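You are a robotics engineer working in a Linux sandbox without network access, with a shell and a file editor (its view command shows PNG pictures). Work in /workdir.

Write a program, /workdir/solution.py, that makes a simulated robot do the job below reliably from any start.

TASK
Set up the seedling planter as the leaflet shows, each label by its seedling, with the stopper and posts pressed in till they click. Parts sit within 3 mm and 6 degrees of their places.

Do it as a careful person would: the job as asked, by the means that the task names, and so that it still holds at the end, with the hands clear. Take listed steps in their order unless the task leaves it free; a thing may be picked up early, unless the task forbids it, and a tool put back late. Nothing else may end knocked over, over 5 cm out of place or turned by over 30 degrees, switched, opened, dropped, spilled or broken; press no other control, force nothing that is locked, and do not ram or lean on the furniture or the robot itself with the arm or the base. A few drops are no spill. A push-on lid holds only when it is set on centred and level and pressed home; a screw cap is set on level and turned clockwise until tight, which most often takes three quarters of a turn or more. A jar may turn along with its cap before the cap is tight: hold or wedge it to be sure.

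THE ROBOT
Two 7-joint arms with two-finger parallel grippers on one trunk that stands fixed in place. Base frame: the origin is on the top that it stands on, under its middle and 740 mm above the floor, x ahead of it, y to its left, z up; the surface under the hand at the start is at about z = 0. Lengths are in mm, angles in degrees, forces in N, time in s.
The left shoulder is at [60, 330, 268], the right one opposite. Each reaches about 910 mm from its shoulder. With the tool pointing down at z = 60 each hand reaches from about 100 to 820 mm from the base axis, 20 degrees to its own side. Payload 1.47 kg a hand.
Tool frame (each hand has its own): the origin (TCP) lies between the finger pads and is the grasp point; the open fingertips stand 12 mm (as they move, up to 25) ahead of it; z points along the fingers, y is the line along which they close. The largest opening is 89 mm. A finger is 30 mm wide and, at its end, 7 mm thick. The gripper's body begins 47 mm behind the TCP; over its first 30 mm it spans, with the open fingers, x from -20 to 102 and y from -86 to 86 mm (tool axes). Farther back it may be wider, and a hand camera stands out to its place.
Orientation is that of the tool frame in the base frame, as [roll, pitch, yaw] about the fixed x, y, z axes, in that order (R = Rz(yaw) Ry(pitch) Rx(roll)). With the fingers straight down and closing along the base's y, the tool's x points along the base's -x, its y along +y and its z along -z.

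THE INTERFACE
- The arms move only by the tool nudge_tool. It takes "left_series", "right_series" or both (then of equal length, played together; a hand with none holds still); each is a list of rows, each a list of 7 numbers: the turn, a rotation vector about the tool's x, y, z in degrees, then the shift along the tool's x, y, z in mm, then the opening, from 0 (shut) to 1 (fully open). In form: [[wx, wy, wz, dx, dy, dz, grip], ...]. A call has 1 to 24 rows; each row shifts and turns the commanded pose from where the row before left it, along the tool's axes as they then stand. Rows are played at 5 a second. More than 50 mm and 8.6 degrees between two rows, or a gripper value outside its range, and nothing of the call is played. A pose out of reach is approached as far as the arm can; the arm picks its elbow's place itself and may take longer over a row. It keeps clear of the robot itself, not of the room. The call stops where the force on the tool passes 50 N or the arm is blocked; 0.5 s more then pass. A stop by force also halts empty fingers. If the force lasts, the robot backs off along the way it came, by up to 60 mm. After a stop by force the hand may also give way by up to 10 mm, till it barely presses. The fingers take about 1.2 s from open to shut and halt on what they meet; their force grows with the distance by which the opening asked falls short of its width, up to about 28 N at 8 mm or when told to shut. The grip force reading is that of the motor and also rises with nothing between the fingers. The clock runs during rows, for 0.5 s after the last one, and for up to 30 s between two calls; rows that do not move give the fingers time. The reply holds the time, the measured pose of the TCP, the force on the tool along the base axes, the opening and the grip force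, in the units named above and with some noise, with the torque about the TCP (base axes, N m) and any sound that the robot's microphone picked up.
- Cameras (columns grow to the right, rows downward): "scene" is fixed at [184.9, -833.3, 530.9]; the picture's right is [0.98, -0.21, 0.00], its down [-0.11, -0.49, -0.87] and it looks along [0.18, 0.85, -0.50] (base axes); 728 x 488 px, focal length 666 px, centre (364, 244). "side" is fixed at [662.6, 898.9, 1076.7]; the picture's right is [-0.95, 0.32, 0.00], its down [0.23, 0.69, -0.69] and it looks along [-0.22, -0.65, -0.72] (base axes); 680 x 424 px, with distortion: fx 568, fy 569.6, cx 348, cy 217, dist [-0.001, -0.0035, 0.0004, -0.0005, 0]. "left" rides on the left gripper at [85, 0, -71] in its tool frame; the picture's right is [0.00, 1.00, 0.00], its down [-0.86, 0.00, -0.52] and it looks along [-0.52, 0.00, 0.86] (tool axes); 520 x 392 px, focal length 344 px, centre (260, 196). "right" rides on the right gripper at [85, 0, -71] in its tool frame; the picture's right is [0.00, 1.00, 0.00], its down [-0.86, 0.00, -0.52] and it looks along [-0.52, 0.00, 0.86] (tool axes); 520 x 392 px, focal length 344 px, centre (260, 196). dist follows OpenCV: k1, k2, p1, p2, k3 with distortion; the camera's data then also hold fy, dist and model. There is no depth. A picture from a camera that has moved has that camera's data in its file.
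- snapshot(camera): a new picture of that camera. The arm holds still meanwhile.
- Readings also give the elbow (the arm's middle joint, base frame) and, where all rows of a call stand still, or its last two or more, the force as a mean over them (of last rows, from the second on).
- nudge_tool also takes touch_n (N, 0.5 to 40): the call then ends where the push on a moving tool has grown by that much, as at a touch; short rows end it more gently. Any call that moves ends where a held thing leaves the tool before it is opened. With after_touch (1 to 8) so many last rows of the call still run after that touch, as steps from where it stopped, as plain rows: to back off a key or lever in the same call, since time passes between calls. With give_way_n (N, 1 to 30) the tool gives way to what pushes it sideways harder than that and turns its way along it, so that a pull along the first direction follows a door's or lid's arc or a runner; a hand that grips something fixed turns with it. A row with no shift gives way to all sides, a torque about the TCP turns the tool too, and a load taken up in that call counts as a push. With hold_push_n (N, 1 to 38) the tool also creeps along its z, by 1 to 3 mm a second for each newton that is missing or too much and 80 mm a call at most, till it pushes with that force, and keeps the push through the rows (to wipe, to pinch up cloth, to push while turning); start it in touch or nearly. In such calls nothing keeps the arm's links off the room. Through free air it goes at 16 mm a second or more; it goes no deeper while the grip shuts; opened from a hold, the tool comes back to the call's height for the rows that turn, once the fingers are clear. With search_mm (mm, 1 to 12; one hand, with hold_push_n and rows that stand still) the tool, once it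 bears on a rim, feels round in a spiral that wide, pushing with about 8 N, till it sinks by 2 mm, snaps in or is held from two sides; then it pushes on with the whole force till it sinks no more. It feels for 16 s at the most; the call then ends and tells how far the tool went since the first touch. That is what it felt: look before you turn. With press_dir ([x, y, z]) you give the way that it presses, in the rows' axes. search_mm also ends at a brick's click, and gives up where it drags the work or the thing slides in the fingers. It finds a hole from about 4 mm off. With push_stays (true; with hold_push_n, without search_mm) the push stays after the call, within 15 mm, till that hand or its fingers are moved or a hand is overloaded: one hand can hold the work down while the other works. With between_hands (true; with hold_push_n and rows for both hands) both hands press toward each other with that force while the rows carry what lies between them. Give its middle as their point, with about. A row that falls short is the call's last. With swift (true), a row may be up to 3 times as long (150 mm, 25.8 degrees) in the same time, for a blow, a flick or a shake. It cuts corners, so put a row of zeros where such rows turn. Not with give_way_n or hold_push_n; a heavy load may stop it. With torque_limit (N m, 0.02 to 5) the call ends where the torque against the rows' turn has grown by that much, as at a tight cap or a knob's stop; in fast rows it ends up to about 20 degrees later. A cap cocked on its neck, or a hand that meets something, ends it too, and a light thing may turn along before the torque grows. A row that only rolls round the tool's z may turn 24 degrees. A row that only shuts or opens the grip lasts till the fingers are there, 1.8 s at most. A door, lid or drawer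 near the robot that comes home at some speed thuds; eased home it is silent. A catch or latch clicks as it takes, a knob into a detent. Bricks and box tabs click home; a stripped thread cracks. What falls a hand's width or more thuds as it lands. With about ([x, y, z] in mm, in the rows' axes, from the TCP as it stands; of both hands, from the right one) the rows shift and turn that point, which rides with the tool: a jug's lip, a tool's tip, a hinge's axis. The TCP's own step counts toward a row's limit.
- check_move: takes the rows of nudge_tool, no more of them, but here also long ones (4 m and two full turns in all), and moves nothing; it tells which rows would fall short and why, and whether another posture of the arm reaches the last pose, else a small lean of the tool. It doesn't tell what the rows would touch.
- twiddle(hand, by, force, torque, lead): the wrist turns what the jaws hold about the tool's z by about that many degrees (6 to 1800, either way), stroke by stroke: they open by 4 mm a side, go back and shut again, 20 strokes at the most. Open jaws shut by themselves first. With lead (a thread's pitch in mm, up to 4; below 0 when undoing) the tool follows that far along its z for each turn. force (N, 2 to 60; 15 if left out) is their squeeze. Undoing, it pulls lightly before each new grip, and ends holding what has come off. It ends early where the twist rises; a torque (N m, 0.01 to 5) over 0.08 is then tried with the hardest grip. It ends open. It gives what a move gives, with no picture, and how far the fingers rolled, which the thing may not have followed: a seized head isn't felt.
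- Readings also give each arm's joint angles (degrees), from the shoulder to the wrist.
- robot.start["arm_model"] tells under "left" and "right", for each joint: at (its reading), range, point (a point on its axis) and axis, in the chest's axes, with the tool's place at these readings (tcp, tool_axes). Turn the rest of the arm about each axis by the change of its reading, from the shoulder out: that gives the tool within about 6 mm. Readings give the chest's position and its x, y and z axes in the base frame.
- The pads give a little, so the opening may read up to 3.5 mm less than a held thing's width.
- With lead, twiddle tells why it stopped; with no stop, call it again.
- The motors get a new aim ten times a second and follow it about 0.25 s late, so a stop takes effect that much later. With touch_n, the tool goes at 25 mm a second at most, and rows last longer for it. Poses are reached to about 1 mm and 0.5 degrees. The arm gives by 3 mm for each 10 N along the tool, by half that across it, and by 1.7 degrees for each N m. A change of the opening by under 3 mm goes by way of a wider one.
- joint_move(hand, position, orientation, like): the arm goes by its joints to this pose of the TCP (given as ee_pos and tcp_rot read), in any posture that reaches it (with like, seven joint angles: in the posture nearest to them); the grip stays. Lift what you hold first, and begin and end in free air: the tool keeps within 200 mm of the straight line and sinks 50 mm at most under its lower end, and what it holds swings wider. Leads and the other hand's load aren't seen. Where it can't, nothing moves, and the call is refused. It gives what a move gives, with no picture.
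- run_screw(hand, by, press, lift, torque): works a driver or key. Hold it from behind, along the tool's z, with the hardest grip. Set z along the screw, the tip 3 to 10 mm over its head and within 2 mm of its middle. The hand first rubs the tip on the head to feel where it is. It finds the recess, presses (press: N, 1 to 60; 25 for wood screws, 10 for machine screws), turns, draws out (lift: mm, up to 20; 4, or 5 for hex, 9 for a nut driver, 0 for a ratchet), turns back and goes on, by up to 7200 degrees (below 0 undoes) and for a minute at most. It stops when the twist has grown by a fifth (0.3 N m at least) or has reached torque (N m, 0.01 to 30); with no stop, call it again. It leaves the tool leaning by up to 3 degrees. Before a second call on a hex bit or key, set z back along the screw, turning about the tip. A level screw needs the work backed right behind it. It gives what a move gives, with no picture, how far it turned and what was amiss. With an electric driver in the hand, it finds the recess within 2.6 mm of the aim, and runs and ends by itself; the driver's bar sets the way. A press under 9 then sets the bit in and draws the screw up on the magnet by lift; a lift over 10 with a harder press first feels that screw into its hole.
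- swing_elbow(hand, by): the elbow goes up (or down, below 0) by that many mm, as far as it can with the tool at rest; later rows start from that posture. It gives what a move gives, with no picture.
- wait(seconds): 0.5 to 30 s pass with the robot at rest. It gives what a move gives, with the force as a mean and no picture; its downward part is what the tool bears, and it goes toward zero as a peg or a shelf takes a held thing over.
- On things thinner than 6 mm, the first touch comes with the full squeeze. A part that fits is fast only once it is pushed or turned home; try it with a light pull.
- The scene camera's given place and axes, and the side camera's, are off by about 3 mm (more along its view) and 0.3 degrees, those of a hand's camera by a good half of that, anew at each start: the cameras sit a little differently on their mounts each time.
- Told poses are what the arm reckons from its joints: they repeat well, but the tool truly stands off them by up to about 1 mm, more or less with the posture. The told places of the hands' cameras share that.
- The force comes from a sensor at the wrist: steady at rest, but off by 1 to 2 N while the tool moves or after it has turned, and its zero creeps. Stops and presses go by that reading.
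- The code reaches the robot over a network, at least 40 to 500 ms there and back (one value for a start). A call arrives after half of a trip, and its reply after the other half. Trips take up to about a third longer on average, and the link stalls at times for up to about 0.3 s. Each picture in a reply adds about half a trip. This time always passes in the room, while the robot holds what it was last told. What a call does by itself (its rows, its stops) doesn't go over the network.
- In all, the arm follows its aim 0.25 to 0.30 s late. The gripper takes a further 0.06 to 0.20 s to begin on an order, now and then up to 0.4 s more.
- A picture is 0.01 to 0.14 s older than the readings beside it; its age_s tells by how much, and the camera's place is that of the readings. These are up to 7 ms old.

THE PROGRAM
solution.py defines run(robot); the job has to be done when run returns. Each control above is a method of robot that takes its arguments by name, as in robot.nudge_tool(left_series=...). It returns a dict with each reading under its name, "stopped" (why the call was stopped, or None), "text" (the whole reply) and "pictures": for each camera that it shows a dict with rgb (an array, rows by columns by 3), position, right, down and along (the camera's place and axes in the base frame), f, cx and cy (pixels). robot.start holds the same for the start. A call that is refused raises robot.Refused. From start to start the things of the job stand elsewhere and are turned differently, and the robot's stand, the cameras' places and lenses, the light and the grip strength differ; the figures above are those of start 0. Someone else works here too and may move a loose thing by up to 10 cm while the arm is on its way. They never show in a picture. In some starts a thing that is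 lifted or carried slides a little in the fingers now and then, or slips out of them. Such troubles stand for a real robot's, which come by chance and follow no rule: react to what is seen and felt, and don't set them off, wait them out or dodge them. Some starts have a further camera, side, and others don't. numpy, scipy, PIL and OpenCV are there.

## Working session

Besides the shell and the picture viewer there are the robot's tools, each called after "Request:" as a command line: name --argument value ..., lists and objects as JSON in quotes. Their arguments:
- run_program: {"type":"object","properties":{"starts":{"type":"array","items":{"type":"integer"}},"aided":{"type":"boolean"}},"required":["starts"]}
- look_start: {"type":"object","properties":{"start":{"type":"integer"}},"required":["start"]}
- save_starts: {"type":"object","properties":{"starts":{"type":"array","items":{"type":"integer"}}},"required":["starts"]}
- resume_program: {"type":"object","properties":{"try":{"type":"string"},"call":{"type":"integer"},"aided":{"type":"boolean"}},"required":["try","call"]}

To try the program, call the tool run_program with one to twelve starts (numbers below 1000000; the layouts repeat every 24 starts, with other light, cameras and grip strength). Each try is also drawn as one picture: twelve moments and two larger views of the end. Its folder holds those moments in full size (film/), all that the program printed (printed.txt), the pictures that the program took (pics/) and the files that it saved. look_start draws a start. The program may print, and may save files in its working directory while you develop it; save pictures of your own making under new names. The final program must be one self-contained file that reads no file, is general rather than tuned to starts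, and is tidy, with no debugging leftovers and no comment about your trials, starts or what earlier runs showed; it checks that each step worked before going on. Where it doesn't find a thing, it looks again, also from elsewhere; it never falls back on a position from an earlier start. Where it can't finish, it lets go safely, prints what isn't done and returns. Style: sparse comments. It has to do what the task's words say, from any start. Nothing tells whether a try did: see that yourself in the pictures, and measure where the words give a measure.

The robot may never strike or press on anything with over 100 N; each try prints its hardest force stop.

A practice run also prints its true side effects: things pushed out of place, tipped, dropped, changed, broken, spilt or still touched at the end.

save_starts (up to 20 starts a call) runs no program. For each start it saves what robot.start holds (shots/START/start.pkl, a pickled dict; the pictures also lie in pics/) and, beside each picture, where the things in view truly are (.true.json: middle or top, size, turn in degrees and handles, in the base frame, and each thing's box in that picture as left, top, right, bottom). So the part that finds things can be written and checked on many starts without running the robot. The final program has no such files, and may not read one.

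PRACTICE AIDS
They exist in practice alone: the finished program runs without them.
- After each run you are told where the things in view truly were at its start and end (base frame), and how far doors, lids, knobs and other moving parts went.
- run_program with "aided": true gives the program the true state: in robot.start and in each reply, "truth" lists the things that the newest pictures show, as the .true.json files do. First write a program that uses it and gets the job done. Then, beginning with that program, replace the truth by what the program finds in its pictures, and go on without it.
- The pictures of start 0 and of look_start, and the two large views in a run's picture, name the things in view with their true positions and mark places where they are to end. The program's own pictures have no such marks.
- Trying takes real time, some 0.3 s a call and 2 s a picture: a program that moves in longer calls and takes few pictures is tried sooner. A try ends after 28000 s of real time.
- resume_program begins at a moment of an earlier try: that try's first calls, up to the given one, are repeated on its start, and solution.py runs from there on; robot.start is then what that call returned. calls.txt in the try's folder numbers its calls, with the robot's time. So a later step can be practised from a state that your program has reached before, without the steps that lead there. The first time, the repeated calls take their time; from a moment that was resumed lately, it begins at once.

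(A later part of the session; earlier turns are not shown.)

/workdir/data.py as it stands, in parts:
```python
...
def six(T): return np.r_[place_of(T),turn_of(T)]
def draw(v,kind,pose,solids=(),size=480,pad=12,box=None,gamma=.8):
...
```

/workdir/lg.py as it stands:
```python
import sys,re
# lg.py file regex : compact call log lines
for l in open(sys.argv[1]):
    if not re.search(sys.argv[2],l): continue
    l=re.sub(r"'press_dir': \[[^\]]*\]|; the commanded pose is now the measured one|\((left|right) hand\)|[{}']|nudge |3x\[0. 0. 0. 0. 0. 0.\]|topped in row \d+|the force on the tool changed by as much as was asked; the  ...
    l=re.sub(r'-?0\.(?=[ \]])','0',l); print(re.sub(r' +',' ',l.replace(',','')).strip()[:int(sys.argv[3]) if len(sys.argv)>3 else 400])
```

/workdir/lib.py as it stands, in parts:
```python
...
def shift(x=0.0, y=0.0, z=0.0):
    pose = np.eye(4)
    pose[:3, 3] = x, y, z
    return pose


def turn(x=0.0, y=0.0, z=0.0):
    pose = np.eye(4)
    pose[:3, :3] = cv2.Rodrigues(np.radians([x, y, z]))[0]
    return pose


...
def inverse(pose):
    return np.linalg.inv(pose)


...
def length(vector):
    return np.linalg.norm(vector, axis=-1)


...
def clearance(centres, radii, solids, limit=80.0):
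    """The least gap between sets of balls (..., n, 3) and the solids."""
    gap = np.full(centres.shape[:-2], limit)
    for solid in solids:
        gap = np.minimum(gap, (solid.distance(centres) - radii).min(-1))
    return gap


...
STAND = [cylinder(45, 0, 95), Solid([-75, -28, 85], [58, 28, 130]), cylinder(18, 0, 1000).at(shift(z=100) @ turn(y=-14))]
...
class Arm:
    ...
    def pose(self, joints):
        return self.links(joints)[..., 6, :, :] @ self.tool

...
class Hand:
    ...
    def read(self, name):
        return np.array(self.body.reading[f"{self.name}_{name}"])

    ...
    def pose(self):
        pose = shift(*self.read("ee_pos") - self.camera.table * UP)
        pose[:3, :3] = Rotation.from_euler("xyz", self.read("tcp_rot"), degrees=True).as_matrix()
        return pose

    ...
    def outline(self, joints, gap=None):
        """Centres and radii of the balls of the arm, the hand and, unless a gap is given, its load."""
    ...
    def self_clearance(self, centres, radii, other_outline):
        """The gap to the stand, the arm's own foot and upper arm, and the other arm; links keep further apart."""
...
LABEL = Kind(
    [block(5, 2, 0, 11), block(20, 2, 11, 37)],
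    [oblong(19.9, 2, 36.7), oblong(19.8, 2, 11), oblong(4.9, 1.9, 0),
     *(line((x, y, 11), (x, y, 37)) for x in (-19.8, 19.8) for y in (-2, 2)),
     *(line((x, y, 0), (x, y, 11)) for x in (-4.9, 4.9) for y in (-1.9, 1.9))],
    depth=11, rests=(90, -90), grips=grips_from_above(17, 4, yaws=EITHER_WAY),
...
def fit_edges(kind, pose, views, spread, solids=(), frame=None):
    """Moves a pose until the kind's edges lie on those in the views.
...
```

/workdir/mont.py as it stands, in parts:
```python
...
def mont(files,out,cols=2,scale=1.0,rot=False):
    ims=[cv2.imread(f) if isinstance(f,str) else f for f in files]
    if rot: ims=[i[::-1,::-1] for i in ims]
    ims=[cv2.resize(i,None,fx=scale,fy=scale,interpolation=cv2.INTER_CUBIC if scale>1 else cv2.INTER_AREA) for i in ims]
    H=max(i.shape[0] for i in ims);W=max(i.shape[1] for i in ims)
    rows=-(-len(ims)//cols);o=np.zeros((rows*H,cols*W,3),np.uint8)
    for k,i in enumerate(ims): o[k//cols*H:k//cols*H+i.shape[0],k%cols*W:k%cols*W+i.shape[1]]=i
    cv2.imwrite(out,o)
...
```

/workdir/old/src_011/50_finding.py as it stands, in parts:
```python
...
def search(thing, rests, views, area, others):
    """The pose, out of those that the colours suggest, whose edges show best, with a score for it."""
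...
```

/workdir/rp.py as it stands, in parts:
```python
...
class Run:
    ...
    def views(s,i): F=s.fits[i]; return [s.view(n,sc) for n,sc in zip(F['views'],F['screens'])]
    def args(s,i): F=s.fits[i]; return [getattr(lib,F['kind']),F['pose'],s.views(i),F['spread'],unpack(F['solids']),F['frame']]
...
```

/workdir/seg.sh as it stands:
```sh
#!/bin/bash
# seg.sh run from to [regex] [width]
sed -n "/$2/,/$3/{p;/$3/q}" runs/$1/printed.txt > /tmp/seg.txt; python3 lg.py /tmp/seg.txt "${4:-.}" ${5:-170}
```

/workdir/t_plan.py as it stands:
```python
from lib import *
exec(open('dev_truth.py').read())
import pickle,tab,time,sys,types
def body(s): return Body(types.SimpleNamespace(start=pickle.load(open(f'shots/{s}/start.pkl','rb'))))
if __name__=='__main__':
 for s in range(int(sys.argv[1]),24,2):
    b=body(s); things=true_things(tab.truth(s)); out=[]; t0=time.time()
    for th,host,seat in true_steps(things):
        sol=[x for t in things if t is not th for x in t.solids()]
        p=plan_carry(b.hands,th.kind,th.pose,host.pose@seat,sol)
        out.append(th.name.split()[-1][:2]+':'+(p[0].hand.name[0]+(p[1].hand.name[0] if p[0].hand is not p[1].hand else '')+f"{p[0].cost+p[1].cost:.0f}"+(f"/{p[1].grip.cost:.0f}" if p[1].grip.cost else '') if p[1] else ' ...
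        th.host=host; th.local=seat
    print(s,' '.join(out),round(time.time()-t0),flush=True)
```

View /workdir/v/a.png

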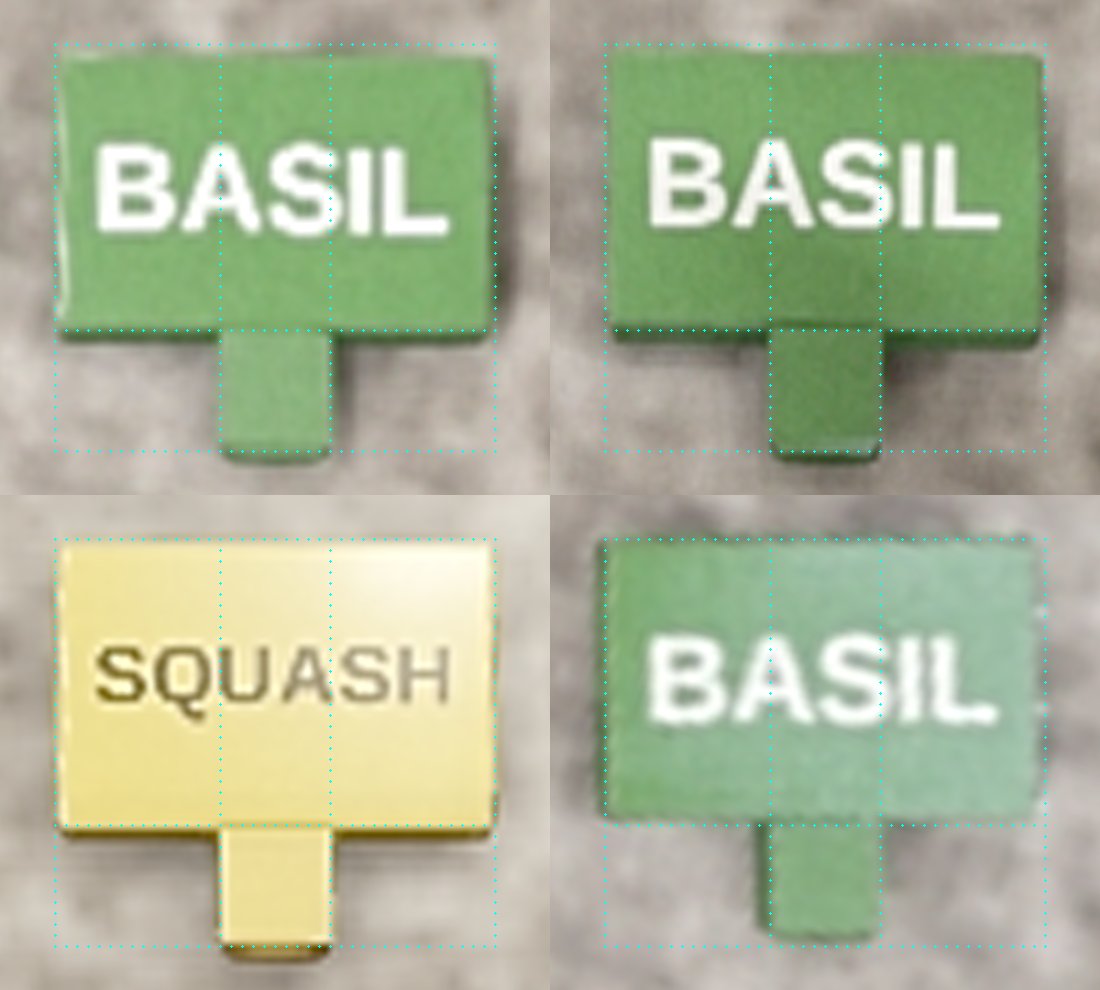

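```bash
cd /workdir && cat > /tmp/a.py <<'EOF'
from rp import *
ims=[]
for s,i in ((105,100),(105,112),(105,124),(106,106),(106,118),(107,131),(107,143),(107,164),(97,139),(97,151),(98,157)):
    R=Run(f'016_start{s}'); F=R.fits[i]; v=R.views(i)[0]
    if F['kind']!='LABEL': print(s,i,F['kind']); continue
    a=draw(v,LABEL,R.fits[i+1]['out'][0],[],800,box=(260,270,170),gamma=.6); ims.append(a[:,340:460])
mont(ims,'v/a.png',11)
EOF
./py /tmp/a.py
```

```text
(no output)
```

View /workdir/v/a.png

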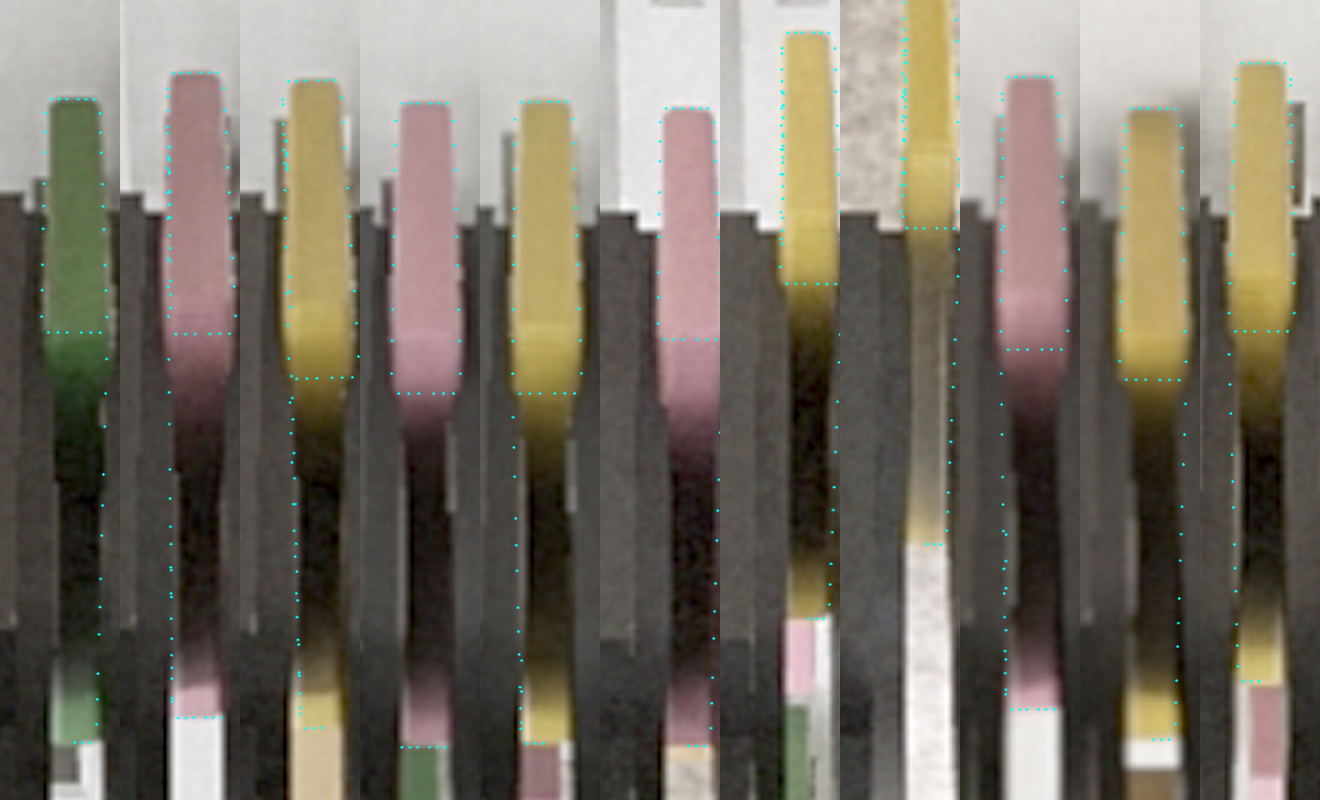

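```bash
cd /workdir && for s in 97 98 101 104 105 103; do echo == $s; n=$(grep 'PLAN.*DECK' runs/016_start$s/printed.txt | head -1 | cut -d' ' -f2); [ $s = 101 ] && n=$(grep 'PLAN.*DECK' runs/016_start$s/printed.txt | tail -1 | cut -d' ' -f2); ./seg.sh 016_start$s "PLAN $n" 'check' 'PLAN|genexpr|touch_n.: [34]|check|\] g0  ->.*F' 150 | grep -vE ' [lr] ([1-4]|[6-9])x.* g0 ->'; done
```

```text
== 97
PLAN 15 DECK left c10 g6 w14 r33 t15 left c8 g6 w14 r42 t15
# 153.0 l 5x[0 0 0 4.7 0 17.4] g32 touch_n: 3 -> [261.2 366.7 38.4] [-179.5 15.2 -1.3] F[-0.1 0.1 0.2] T[-0.01 -0.02 -0.01] o31.9/0.0
# 156.3 l 5x[ 0 0 0 -5.2 0 -19.3] g0 -> [262.3 366.2 58.9] [-179.6 15.2 -1.3] F[0.0 0.0 -1.7] T[-0.04 -0.01 0.0] o14.1/28.0
FIT 19 <genexpr> DECK [19] 0.6 [0.4 0.4 0.4] [-0.3 -0.3 -0.2] 0.08 6
FIT 20 <genexpr> DECK [19] 2 [ 0.6 -0.2 10.5] [-0.7 -6.4 0.1] 0.13 10
# 169.8 l 15x[0 0 0 5.4 0.7 34.6] g0 touch_n: 4 -> [297.0 97.7 107.8] [-179.1 8.9 -93.3] F[-0.2 0.1 1.4] T[0.18 -0.07 0.14] o14.1/28.1 ["s : the force
FIT 23 check DECK [20] 0.8 [2.6 0.2 7.8] [ 0.5 -3.3 -0.2] 0.95 82
== 98
PLAN 15 DECK left c21 g0 w14 r7 t10 left c4 g0 w14 r42 t0
# 142.9 l 5x[ 0 0 0 0 0 18.] g25 touch_n: 3 -> [370.3 331.4 37.8] [170.4 0.2 -2.0] F[-0.3 0.2 0.5] T[-0.02 -0.03 0.0] o25.1/0.1 ["s : the force on the
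# 146.6 l 5x[ 0 0 0 -0.1 -0.1 -20 ] g0 -> [369.7 334.0 56.9] [169.9 0.1 -2.0] F[0.3 0.3 -1.5] T[-0.08 0.06 -0.02] o14.4/28.2
FIT 19 <genexpr> DECK [19] 0.6 [ 0.4 -1.5 0.5] [0 0.1 0.1] 0.43 22
FIT 20 <genexpr> DECK [19] 2 [ 0.4 -1.6 1.3] [-9. -0.1 0 ] 0.88 49
# 164.6 l 11x[0 0 0 -0.1 -0.2 27. ] g0 touch_n: 4 -> [332.6 107.2 97.4] [179.2 0.0 -86.9] F[0.2 -0.4 -0.9] T[0.12 0.07 0.02] o14.1/28.1 ["s : the forc
FIT 23 check DECK [20] 0.8 [-0.6 0.2 -0.2] [-0.1 0.1 -0.1] 0.98 86
== 101
PLAN 39 DECK left c26 g2 w14 r10 t10 left c8 g2 w14 r42 t0
# 206.3 l 5x[0 0 0 0 0 18.] g28 touch_n: 3 -> [276.2 180.9 37.9] [170.0 0.0 -2.1] F[0.2 -0.1 0.4] T[0.02 0.02 0.0] o28.7/0.1 ["s : the force on the to
# 209.5 l 5x[ 0 0 0 0 0 -20] g0 -> [276.3 184.4 57.4] [169.9 0.1 -2.1] F[0.0 -0.1 -1.9] T[-0.03 0.05 0.0] o14.5/22.0
FIT 43 <genexpr> DECK [29] 0.6 [-0.2 -1. 0.2] [0 -0.2 -0.2] 0.29 14
FIT 44 <genexpr> DECK [29] 2 [-0.2 -1.6 0.7] [-6.4 -0.3 0.1] 0.81 42
# 224.5 l 13x[0 0 0 -0.1 -1.7 31. ] g0 touch_n: 4 -> [313.0 -29.1 101.9] [176.7 -0.2 -57.6] F[-0.1 0.0 -1.8] T[0.0 0.05 -0.02] o14.5/22.4 ["s : the fo
FIT 46 <genexpr> DECK [30] 0.6 [ 0 0 0] [-0.2 0 0 ] 0.92 48
FIT 47 <genexpr> DECK [30] 2 [ 0 0 -0.1] [-0.3 0 0 ] 0.92 48
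FIT 49 check DECK [31] 0.8 [ 0.6 -0.1 -0.3] [-0.1 0.2 0 ] 0.89 73
== 104
PLAN 15 DECK left c18 g0 w14 r14 t10 left c4 g0 w14 r42 t0
# 147.7 l 5x[0 0 0 0 0 18.] g32 touch_n: 3 -> [349.6 235.4 38.0] [170.2 0.1 7.6] F[0.1 0.1 0.1] T[0.0 -0.03 0.0] o32.0/0.1 ["s : the force on the tool
# 150.9 l 5x[ 0 0 0 -0.1 0 -20 ] g0 -> [348.0 239.1 58.0] [170.1 0.0 7.6] F[-0.1 0.0 -1.7] T[-0.05 -0.01 -0.01] o14.0/28.2
FIT 19 <genexpr> DECK [19] 0.6 [ 0.8 -1. 0.6] [0 0.1 -0.4] 0.38 19
FIT 20 <genexpr> DECK [19] 2 [ 1.4 -1.2 0.8] [-7.3 -0.5 -0.3] 0.81 43
# 170.7 l 11x[0 -0.1 -0.1 0.3 -1.2 27. ] g0 touch_n: 4 -> [312.0 7.7 100.7] [178.2 0.1 -104.1] F[0.2 0.0 -1.6] T[0.01 0.08 0.0] o14.0/28.1 ["s : the f
FIT 22 <genexpr> DECK [20] 0.6 [-0.6 -0.6 0.3] [-0.6 0.3 0.5] 0.98 53
FIT 23 <genexpr> DECK [20] 2 [-0.6 -0.7 0.3] [-0.6 0.3 0.5] 0.98 53
FIT 25 check DECK [21] 0.8 [-0.6 0.5 -0.3] [-0.4 0 -0.1] 0.91 83
== 105
PLAN 15 DECK left c19 g0 w14 r9 t10 left c4 g0 w14 r42 t0
# 169.4 l 5x[0 0 0 0 0 18.] g27 touch_n: 3 -> [380.1 139.4 37.6] [170.0 0.0 0.2] F[0.0 0.1 0.7] T[0.0 0.02 -0.01] o26.9/0.1 ["s : the force on the too
# 172.8 l 5x[ 0 0 0 0 0 -20] g0 -> [380.6 143.6 57.3] [169.9 0.0 0.3] F[-0.1 0.1 -1.8] T[-0.05 -0.01 0.0] o14.5/27.0
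FIT 19 <genexpr> DECK [19] 0.6 [ 0.2 -0.8 0.4] [0 0.3 0.4] 0.36 18
FIT 20 <genexpr> DECK [19] 2 [-0.1 -1.5 1. ] [-6.1 0.1 0 ] 0.98 50
# 197.4 l 11x[ 0.2 0.1 -0.1 0 -1.8 26.9] g0 touch_n: 4 -> [380.6 -87.5 98.9] [176.1 0.1 -95.0] F[0.2 -0.1 -1.6] T[0.02 0.07 0.0] o14.5/26.3 ["s : the 
FIT 23 check DECK [20] 0.8 [ 0.7 0.3 -0.3] [-0.3 0.1 -0.1] 0.91 81
== 103
PLAN 15 DECK left c5 g0 w14 r36 t0 left c4 g0 w14 r42 t0
# 153.6 l 5x[ 0 0 0 0 0 18.] g32 touch_n: 3 -> [383.0 336.6 35.4] [-179.7 0.1 -0.1] F[0.3 0.3 -0.1] T[-0.05 0.05 0.0] o32.0/0.1
# 157.1 l 5x[ 0 0 0 0 0 -20] g0 -> [382.5 337.0 55.8] [-179.8 0.1 -0.1] F[0.1 0.3 -1.7] T[-0.1 0.02 0.0] o14.0/28.1
FIT 19 <genexpr> DECK [19] 0.6 [-0.2 0.1 -0.2] [ 0 0 0.2] 0.94 49
FIT 20 <genexpr> DECK [19] 2 [-0.2 0.1 -0.2] [0 0 0.2] 0.96 50
# 177.7 l 11x[ 0.2 0.1 -0.3 0.3 -0.5 27. ] g0 touch_n: 4 -> [442.5 90.9 99.2] [179.6 -0.1 59.0] F[0.0 0.1 -1.8] T[-0.03 -0.03 0.0] o14.0/27.7 ["s : th
FIT 22 <genexpr> DECK [20] 0.6 [-0.1 0.2 -0.3] [-0.1 0 0.1] 0.98 51
FIT 23 <genexpr> DECK [20] 2 [-0.1 0.2 -0.4] [-0.2 -0.1 0.1] 0.98 51
FIT 25 check DECK [21] 0.8 [-0.6 -0.1 -0.5] [-0.2 0 -0.1] 0.9 82
```

```bash
cd /workdir && grep REFUSED runs/016_start98/printed.txt | cut -c1-230 | sed -n '1,3p;9p'; for s in 98 104 106; do echo == $s; n=$(grep 'PLAN.*BAR' runs/016_start$s/printed.txt | head -1 | cut -d' ' -f2); ./seg.sh 016_start$s "PLAN $n" 'check' 'PLAN|LOWER|touch_n.: [4]|check' 150 | sed 's/[0-9]*x\[.*touch_n: 4//; s/ o4.*//'; done
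```

```text
  # REFUSED joint_move left [452.6  15.  316.7] [ 10.  32.   0. 119. 102. 124. -96.] it found no way there; nothing moved
  # REFUSED joint_move left [452.6  15.  349.7] [ 10.  27.   0. 121. 104. 123. -93.] it found no way there; nothing moved
  # REFUSED joint_move left [452.6  15.  316.7] [ 10.  32.   0. 119. 102. 124. -96.] it found no way there; nothing moved
  # REFUSED joint_move left [ 400.8 -104.   317.7] [  29.   19.    0.  133.  124.  104. -141.] it found no way there; nothing moved
== 98
PLAN 183 BAR left c7 g0 w44 r18 t0 left c3 g0 w44 r80 t0
LOWER BAR left [0 0] [370 108.5 223.5] tool [370 108.2 250.5]
# 945.3 l  -> [370.3 108.2 258.0] [-179.4 -0.2 -86.6] F[0.1 0.1 -1.6] T[0.01 0.04 -0.03]
LOWER BAR left [0 0] [370.4 108.2 223.4] tool [370.4 107.9 250.4]
# 970.3 l  -> [370.6 107.8 260.6] [-179.6 0.1 -86.6] F[0.0 -0.1 -1.8] T[0.05 0.01 0.01]
LOWER BAR left [-1.5 0 ] [370.4 108.2 223.4] tool [370.4 107.9 250.4]
# 978.0 l  -> [370.6 106.6 261.5] [-179.6 0.1 -86.6] F[-0.1 0.1 -1.5] T[0.04 0.01 0.02]
LOWER BAR left [1.5 0 ] [370.4 108.2 223.4] tool [370.4 107.9 250.4]
# 987.8 l  -> [370.4 108.6 257.8] [-179.7 -0.2 -86.6] F[-0.6 0.2 -2.2] T[-0.15 0.04 -0.01]
LOWER BAR left [ 0 -1.1] [370.4 108.2 223.4] tool [370.4 107.9 250.4]
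# 1002.4 l  -> [371.5 108.0 261.1] [-179.5 0.1 -86.6] F[-0.1 -0.3 -1.4] T[0.05 -0.02 -0.01]
LOWER BAR left [0 1.1] [370.4 108.2 223.4] tool [370.4 107.9 250.4]
# 1014.4 l  -> [370.1 107.9 251.2] [-179.5 0.1 -86.6] F[-0.4 0.4 -2.3] T[-0.05 -0.07 0.01]
FIT 219 check BAR [109] 0.8 [-0.1 -0.3 0.5] [ 0.1 -0.1 0 ] 0.97 89
== 104
PLAN 170 BAR left c32 g9 w44 r40 t18 left c12 g9 w44 r52 t15
LOWER BAR left [0 0] [348.3 -2.7 223.1] tool [351.5 25.1 257.4]
# 841.0 l  -> [351.1 25.4 266.2] [170.0 15.0 75.6] F[-0.1 -0.7 -1.4] T[0.05 -0.01 -0.01]
LOWER BAR left [0 0] [348.4 -2.4 223.1] tool [351.7 25.1 257.4]
# 877.2 l  -> [351.5 24.7 258.2] [170.2 14.3 75.5] F[-0.3 -0.7 0.9] T[0.13 0.04 -0.01]
FIT 190 check BAR [92] 0.8 [-0.1 -0.1 0.6] [-0.7 0.1 0.1] 1.0 95
== 106
PLAN 142 BAR right c13 g0 w44 r4 t0 right c4 g0 w44 r80 t0
LOWER BAR right [0 0] [329.9 103.2 223.1] tool [329.8 103.5 249.8]
# 780.8 r  -> [330.0 103.7 260.0] [-179.9 0.1 91.2] F[0.0 -0.2 -1.6] T[0.02 0.0 0.01]
LOWER BAR right [0 0] [329.7 103.3 223. ] tool [329.6 103.6 249.7]
# 814.2 r  -> [329.7 103.1 250.3] [-180.0 0.1 91.4] F[0.0 -0.4 -1.5] T[0.03 0.0 -0.02]
FIT 162 check BAR [82] 0.8 [0 -0.2 0.5] [ 0.2 -0.2 0.1] 0.97 89
```

```bash
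cd /workdir && grep -B3 -A6 REFUSED runs/016_start98/printed.txt | grep -E 'joint' | python3 lg.py /dev/stdin . 230 | sed 's/F\[.*o[0-9.]*\/[0-9.]*//; s/it found no.*//; s/\[[^]]*\] -> //'; cat > /tmp/a.py <<'EOF'
from rp import *
R=Run('016_start97'); k,p,V,sp,S,fr=R.args(20); out=[]
for ax in (0,-10,-20,10):
  for ay in (0,-10,-20,10,20):
    f=fit_edges(k,fr@turn(ax,ay,0)@shift(z=3)@inverse(fr)@p,V,(2,1,4,4,4,.5),S,fr); out.append((f.found,f.shown,six(inverse(fr)@f.pose@inverse(p)@fr),f.pose))
out.sort(key=lambda o:-o[0])
for o in out[:3]: print(*o[:3])
mont([draw(V[0],k,out[0][3],S,600,box=(260,196,520))],'v/a.png',1)
EOF
./py /tmp/a.py
```

```text
# 196.6 joint l [154.0 480.1 169.8] [-179.8 14.8 60.2]  [-58. -46. 0 162. 0 79. 2.]
# 198.6 joint l [347.6 239.9 250.0] [108.6 5.9 -10.4]  [-25. -7. 1. 141. 51. 101. -47.]
# REFUSED joint_move left [452.6 15. 316.7] [ 10 32. 0 119. 102. 124. -96.] 
# 199.8 joint l [348.0 239.9 349.8] [108.4 6.0 -10.5]  [-25. -16. -1. 133. 53. 112. -35.]
# REFUSED joint_move left [452.6 15. 349.7] [ 10 27. 0 121. 104. 123. -93.] 
# 202.1 joint l [471.4 387.2 411.0] [-178.3 -1.0 -57.8]  [-10 -12. 2. 100 1. 90 -66.]
# 203.9 joint l [415.4 123.3 303.8] [117.9 -34.5 -54.4]  [ -2. 10 4. 110 50 106. -81.]
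# REFUSED joint_move left [452.6 15. 316.7] [ 10 32. 0 119. 102. 124. -96.] 
# REFUSED joint_move left [482.8 13.4 415.1] [-34. 51. 60 110 87. 99. -46.] 
# 206.0 joint l [415.2 123.1 350.1] [118.0 -34.5 -54.4]  [ -3. 8. 4. 106. 52. 111. -76.]
# REFUSED joint_move left [482.8 13.4 415.1] [-34. 51. 60 110 87. 99. -46.] 
# 208.1 joint l [464.0 235.0 410.8] [-178.2 -1.0 -74.1]  [ 13. -12. 1. 100 0 90 -61.]
# 209.8 joint l [403.8 32.4 262.5] [117.6 -13.0 -55.2]  [-10 19. 30 105. 43. 95. -53.]
# REFUSED joint_move left [482.8 13.4 415.1] [-34. 51. 60 110 87. 99. -46.] 
# 212.4 joint l [358.7 -74.8 304.9] [78.6 -50.3 -25.9]  [ 9. 19. 15. 119. 83. 99. -98.]
# REFUSED joint_move left [ 400.8 -104. 317.7] [ 29. 19. 0 133. 124. 104. -141.] 
# 213.5 joint l [358.8 -74.4 350.0] [78.8 -50.3 -26.0]  [ 9. 14. 16. 118. 85. 100 -92.]
# REFUSED joint_move left [ 400.8 -104. 349.7] [ 29. 14. 0 133. 125. 101. -138.] 
# 215.5 joint l [341.0 7.9 322.1] [160.3 -46.0 -115.3]  [ 11. 1. 14. 109. 43. 95. -104.]
# 217.1 joint l [431.1 144.8 410.6] [-178.1 1.1 -143.0]  [ 26. -12. 0 100 0 90 -116.]
# 219.1 joint l [295.9 -48.4 326.7] [-170.2 -69.6 -149.4]  [ 30 4. -2. 116. 62. 97. -129.]
# REFUSED joint_move left [ 400.8 -104. 317.7] [ 29. 19. 0 133. 124. 104. -141.] 
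# 222.6 joint l [423.1 19.5 228.1] [85.4 14.7 -18.4]  [ 8. 21. 0 126. 85. 98. -43.]
# 224.3 joint r [418.1 -462.7 291.0] [-133.6 24.6 -36.8]  [-46. -3. 0 119. 42. 95. -7.]
# 225.9 joint r [420.1 -115.9 229.3] [-89.9 45.2 -0.1]  [ -6. 6. 0 144. 85. 93. -15.]
65 85 [-1.63 -0.05  4.82  0.19 20.78  0.21]
29 84 [ 1.16 -0.31  3.83  0.07 19.22 -0.05]
28 85 [ 0.04  0.48  5.01  6.63 15.84 -0.56]
```

View /workdir/v/a.png

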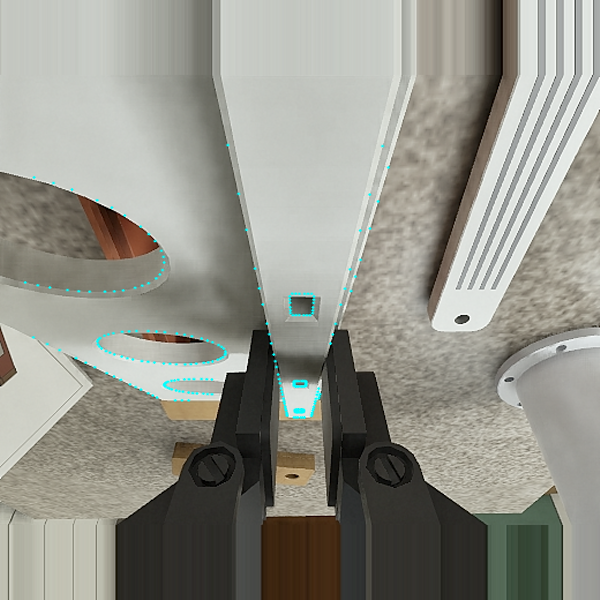

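```bash
cd /workdir && cat > /tmp/a.py <<'EOF'
from rp import *
from t_plan import body
b=body(2); H=dict(r=b.hands[0],l=b.hands[1]); ok=[];bad=[]
for f in glob.glob('runs/01[136]*/printed.txt'):
    for l in open(f):
        if 'REFUSED joint' in l: bad.append((l.split()[3][0],np.array(re.findall(r'\[(.*?)\]',l)[1].split(),float)))
        elif ' joint ' in l and 'stopped' not in l: ok.append((l.split()[3],np.array(re.search(r'/[\d.-]+ \[(.*?)\]',l).group(1).split(),float)))
def d(h,J):
    c,r=H[h].outline(J,30); D=length(c[-3:,None]-c[4:10])-r[-3:,None]-r[4:10]; return D.min(0).round()
for h,J in {(h,tuple(J)) for h,J in bad}: print('bad',h,np.array(J),d(h,np.array(J)),H[h].arm.pose(np.array(J))[:3,2:].T.ravel())
o=sorted(((d(h,J).min(),h,tuple(J)) for h,J in ok)); print(len(o))
for m,h,J in o[:40:4]: print('ok',h,np.array(J),d(h,np.array(J)))
EOF
./py /tmp/a.py
```

```text
Traceback (most recent call last):
  File "/tmp/a.py", line 7, in <module>
    elif ' joint ' in l and 'stopped' not in l: ok.append((l.split()[3],np.array(re.search(r'/[\d.-]+ \[(.*?)\]',l).group(1).split(),float)))
                                                                                 ^^^^^^^^^^^^^^^^^^^^^^^^^^^^^^^^^^^^^^^^
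AttributeError: 'NoneType' object has no attribute 'group'
```

```bash
cd /workdir && sed -i "s/elif ' joint ' in l and/elif re.match(r'  # [\\\\d.]+ joint',l) and/" /tmp/a.py && ./py /tmp/a.py
```

```text
bad l [ 10.  27.   0. 121. 104. 123. -93.] [302. 239. 186. 138. 105.  83.] [ -0.26  -0.78   0.57 452.09  16.13 347.43]
bad l [ 40.   9.   0. 148. 138. 120. -72.] [338. 266. 209. 159. 121.  91.] [ -0.07  -0.7    0.71 298.47 -90.02 390.11]
bad l [ 46.  30.  35.  89. -18.  67.  85.] [385. 349. 283. 218. 156.  86.] [  -0.      0.     -1.    228.9  -237.83  185.63]
bad l [ 43.   3.   0. 133.  96. 112.  13.] [358. 313. 254. 199. 151. 105.] [  -0.77   -0.54    0.34  152.87 -106.44  399.62]
bad l [  29.   14.    0.  133.  125.  101. -138.] [299. 228. 175. 131. 101.  66.] [  -0.07   -0.88    0.47  405.8  -102.18  351.53]
bad l [ 43.  11.   0. 149. 144. 124.  17.] [352. 285. 228. 178. 139. 104.] [ -0.01  -0.66   0.75 297.13 -89.76 388.95]
bad l [  40.    6.    0.  150.  138.  116. -116.] [297. 221. 171. 131.  97.  74.] [ -0.06  -0.74   0.67 295.01 -90.08 385.92]
bad l [ 42.   3.   0. 133.  96. 112.  -4.] [362. 314. 255. 199. 152. 105.] [  -0.76   -0.56    0.34  160.48 -104.75  399.62]
bad l [ 74.  26.   0.  89.   0.  65. 104.] [370. 338. 273. 209. 147.  78.] [   0.     -0.     -1.    224.08 -241.75  186.92]
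bad l [ 26.  48.  70.  87. -45.  78. 100.] [363. 324. 260. 199. 141.  80.] [  -0.01    0.01   -1.    223.51 -237.11  180.88]
bad l [ 43.   3.   0. 133.  96. 112.  10.] [359. 314. 254. 199. 151. 105.] [  -0.77   -0.54    0.34  152.87 -106.44  399.62]
bad l [74. 26.  0. 89.  0. 65. 74.] [393. 358. 292. 226. 163.  90.] [   0.     -0.     -1.    224.09 -241.74  186.92]
bad l [ 10.  32.   0. 119. 102. 124. -96.] [296. 232. 182. 134. 102.  82.] [ -0.26  -0.78   0.57 453.61  15.14 316.99]
bad l [-34.  51.  60. 110.  87.  99. -46.] [377. 327. 266. 207. 154.  99.] [ -0.29  -0.62   0.73 481.02  10.18 413.09]
bad l [ 74.  26.   0.  89.   0.  65. 134.] [331. 311. 250. 192. 132.  68.] [   0.     -0.     -1.    224.08 -241.75  186.92]
bad l [ 42.   3.   0. 133.  96. 112.   3.] [361. 314. 255. 199. 152. 105.] [  -0.76   -0.56    0.34  160.48 -104.75  399.62]
bad l [ 43.   4.   1. 150. 147. 119.  21.] [363. 296. 238. 186. 143. 104.] [ -0.01  -0.65   0.76 295.32 -88.33 423.47]
bad l [  40.   -0.    0.  150.  141.  111. -112.] [316. 240. 188. 144. 105.  75.] [ -0.03  -0.74   0.67 304.8  -87.1  418.23]
bad l [  29.   19.    0.  133.  124.  104. -141.] [287. 217. 164. 122.  96.  65.] [  -0.07   -0.88    0.47  400.9  -103.39  317.05]
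bad l [ 40.   3.   1. 149. 140. 115. -68.] [352. 281. 223. 171. 129.  92.] [ -0.07  -0.71   0.7  294.45 -91.51 415.07]
bad l [ 46.  30.  35.  89. -18.  67. 145.] [320. 298. 237. 181. 127.  64.] [  -0.      0.     -1.    228.89 -237.83  185.63]
bad l [ 46.  29.  36.  85. -17.  72. 114.] [347. 322. 259. 196. 138.  75.] [  -0.01    0.     -1.    227.44 -238.81  218.81]
2232
ok l [ 19. -19.   1. 116.  -1.  91. 170.] [235. 228. 173. 127.  96.  60.]
ok r [  14.   -4.   -2.  133.    2.   59. -169.] [319. 300. 238. 180. 126.  60.]
ok l [ 41. -18.   3. 114.  -2.  96. 164.] [223. 217. 164. 119.  92.  61.]
ok l [  82.   -5.   -3.  102.    2.   90. -161.] [242. 234. 179. 132. 100.  61.]
ok r [  73.  -22.  -28.  102.   -8.  106. -164.] [194. 190. 139.  99.  80.  61.]
ok r [  8.  -1.  -4. 124.  -4.  64. 156.] [314. 296. 235. 178. 126.  62.]
ok r [  50.  -38.  -30.  125.  -14.   97. -154.] [226. 222. 168. 123.  96.  62.]
ok r [  32.  -25.   -1.  136.    4.   76. -150.] [289. 275. 217. 164. 118.  63.]
ok r [  64.  -66.   -1.  141.    4.  111. -145.] [198. 193. 142. 104.  86.  64.]
ok l [  10.  -19.   -1.  130.    5.   75. -142.] [300. 284. 225. 171. 122.  65.]
```

```bash
cd /workdir && cat > /tmp/b.py <<'EOF'
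exec(open('/tmp/a.py').read().split('def d(')[0])
def d(h,J):
    c,r=H[h].outline(J,30); return np.array([clearance(c,r,STAND),clearance(c,r,H[h].other.arm.column),H[h].self_clearance(c,r,H[h].other.outline(H[h].other.parked))]).round()
for h,J in {(h,tuple(J)) for h,J in bad}:
    if H[h].arm.pose(np.array(J))[2,2]<0: print('bad',h,np.array(J),d(h,np.array(J)))
print(np.sort([H[h].arm.pose(J)[2,2] for h,J in ok])[-10:])
EOF
./py /tmp/b.py; cat t_meet.py
```

```text
bad l [ 74.  26.   0.  89.   0.  65. 104.] [ 80.  76. -33.]
bad l [ 26.  48.  70.  87. -45.  78. 100.] [ 80.  80. -30.]
bad l [74. 26.  0. 89.  0. 65. 74.] [ 80.  78. -32.]
bad l [ 74.  26.   0.  89.   0.  65. 134.] [ 80.  79. -33.]
bad l [ 46.  30.  35.  89. -18.  67. 145.] [ 80.  80. -27.]
bad l [ 46.  29.  36.  85. -17.  72. 114.] [ 80.  80. -19.]
bad l [ 46.  30.  35.  89. -18.  67.  85.] [ 80.  80. -25.]
[0.26 0.26 0.26 0.26 0.26 0.26 0.27 0.27 0.3  0.71]
from t_plan import *
np.set_printoptions(precision=0,suppress=True,linewidth=170)
b=body(0); things=true_things(tab.truth(0)); S=true_steps(things)
for n in (1,2,5,8,11):
  th,host,seat=S[n]; k=th.kind
  for t2,h2,s2 in S[:n]: t2.host,t2.local=h2,s2
  sol=solids_of(t for t in things if t is not th)
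  for tilt in [r for r in k.rests if r]:
   for x,y in ((520,290),(300,-530)):
    th.host=None; th.local=upright(x,y,0,40)@k.resting(turn(x=tilt))@turn(z=90*k.round); t0=time.time()
    take,leave=plan_carry(b.hands,k,th.pose,host.pose@seat,sol)
    if not leave: print(th.name,tilt,y,'no',take and take.cost); continue
    g=take.hand; th.local=inverse(take.tool)@th.pose; th.host=g; g.held=th; b.reading[g.name+'_opening']=take.grip.width
    try: m=plan_meeting(g,th,[leave.grip],[TABLE.at(shift(z=90))]+sol); print(th.name[-7:],tilt,g.name[0],round(take.cost),round(leave.cost),place_of(m[0]),m[1],m[3],round(time.time()-t0))
    except NoWay: print(th.name,tilt,y,'no meeting')
    g.held=None; th.host=None
```

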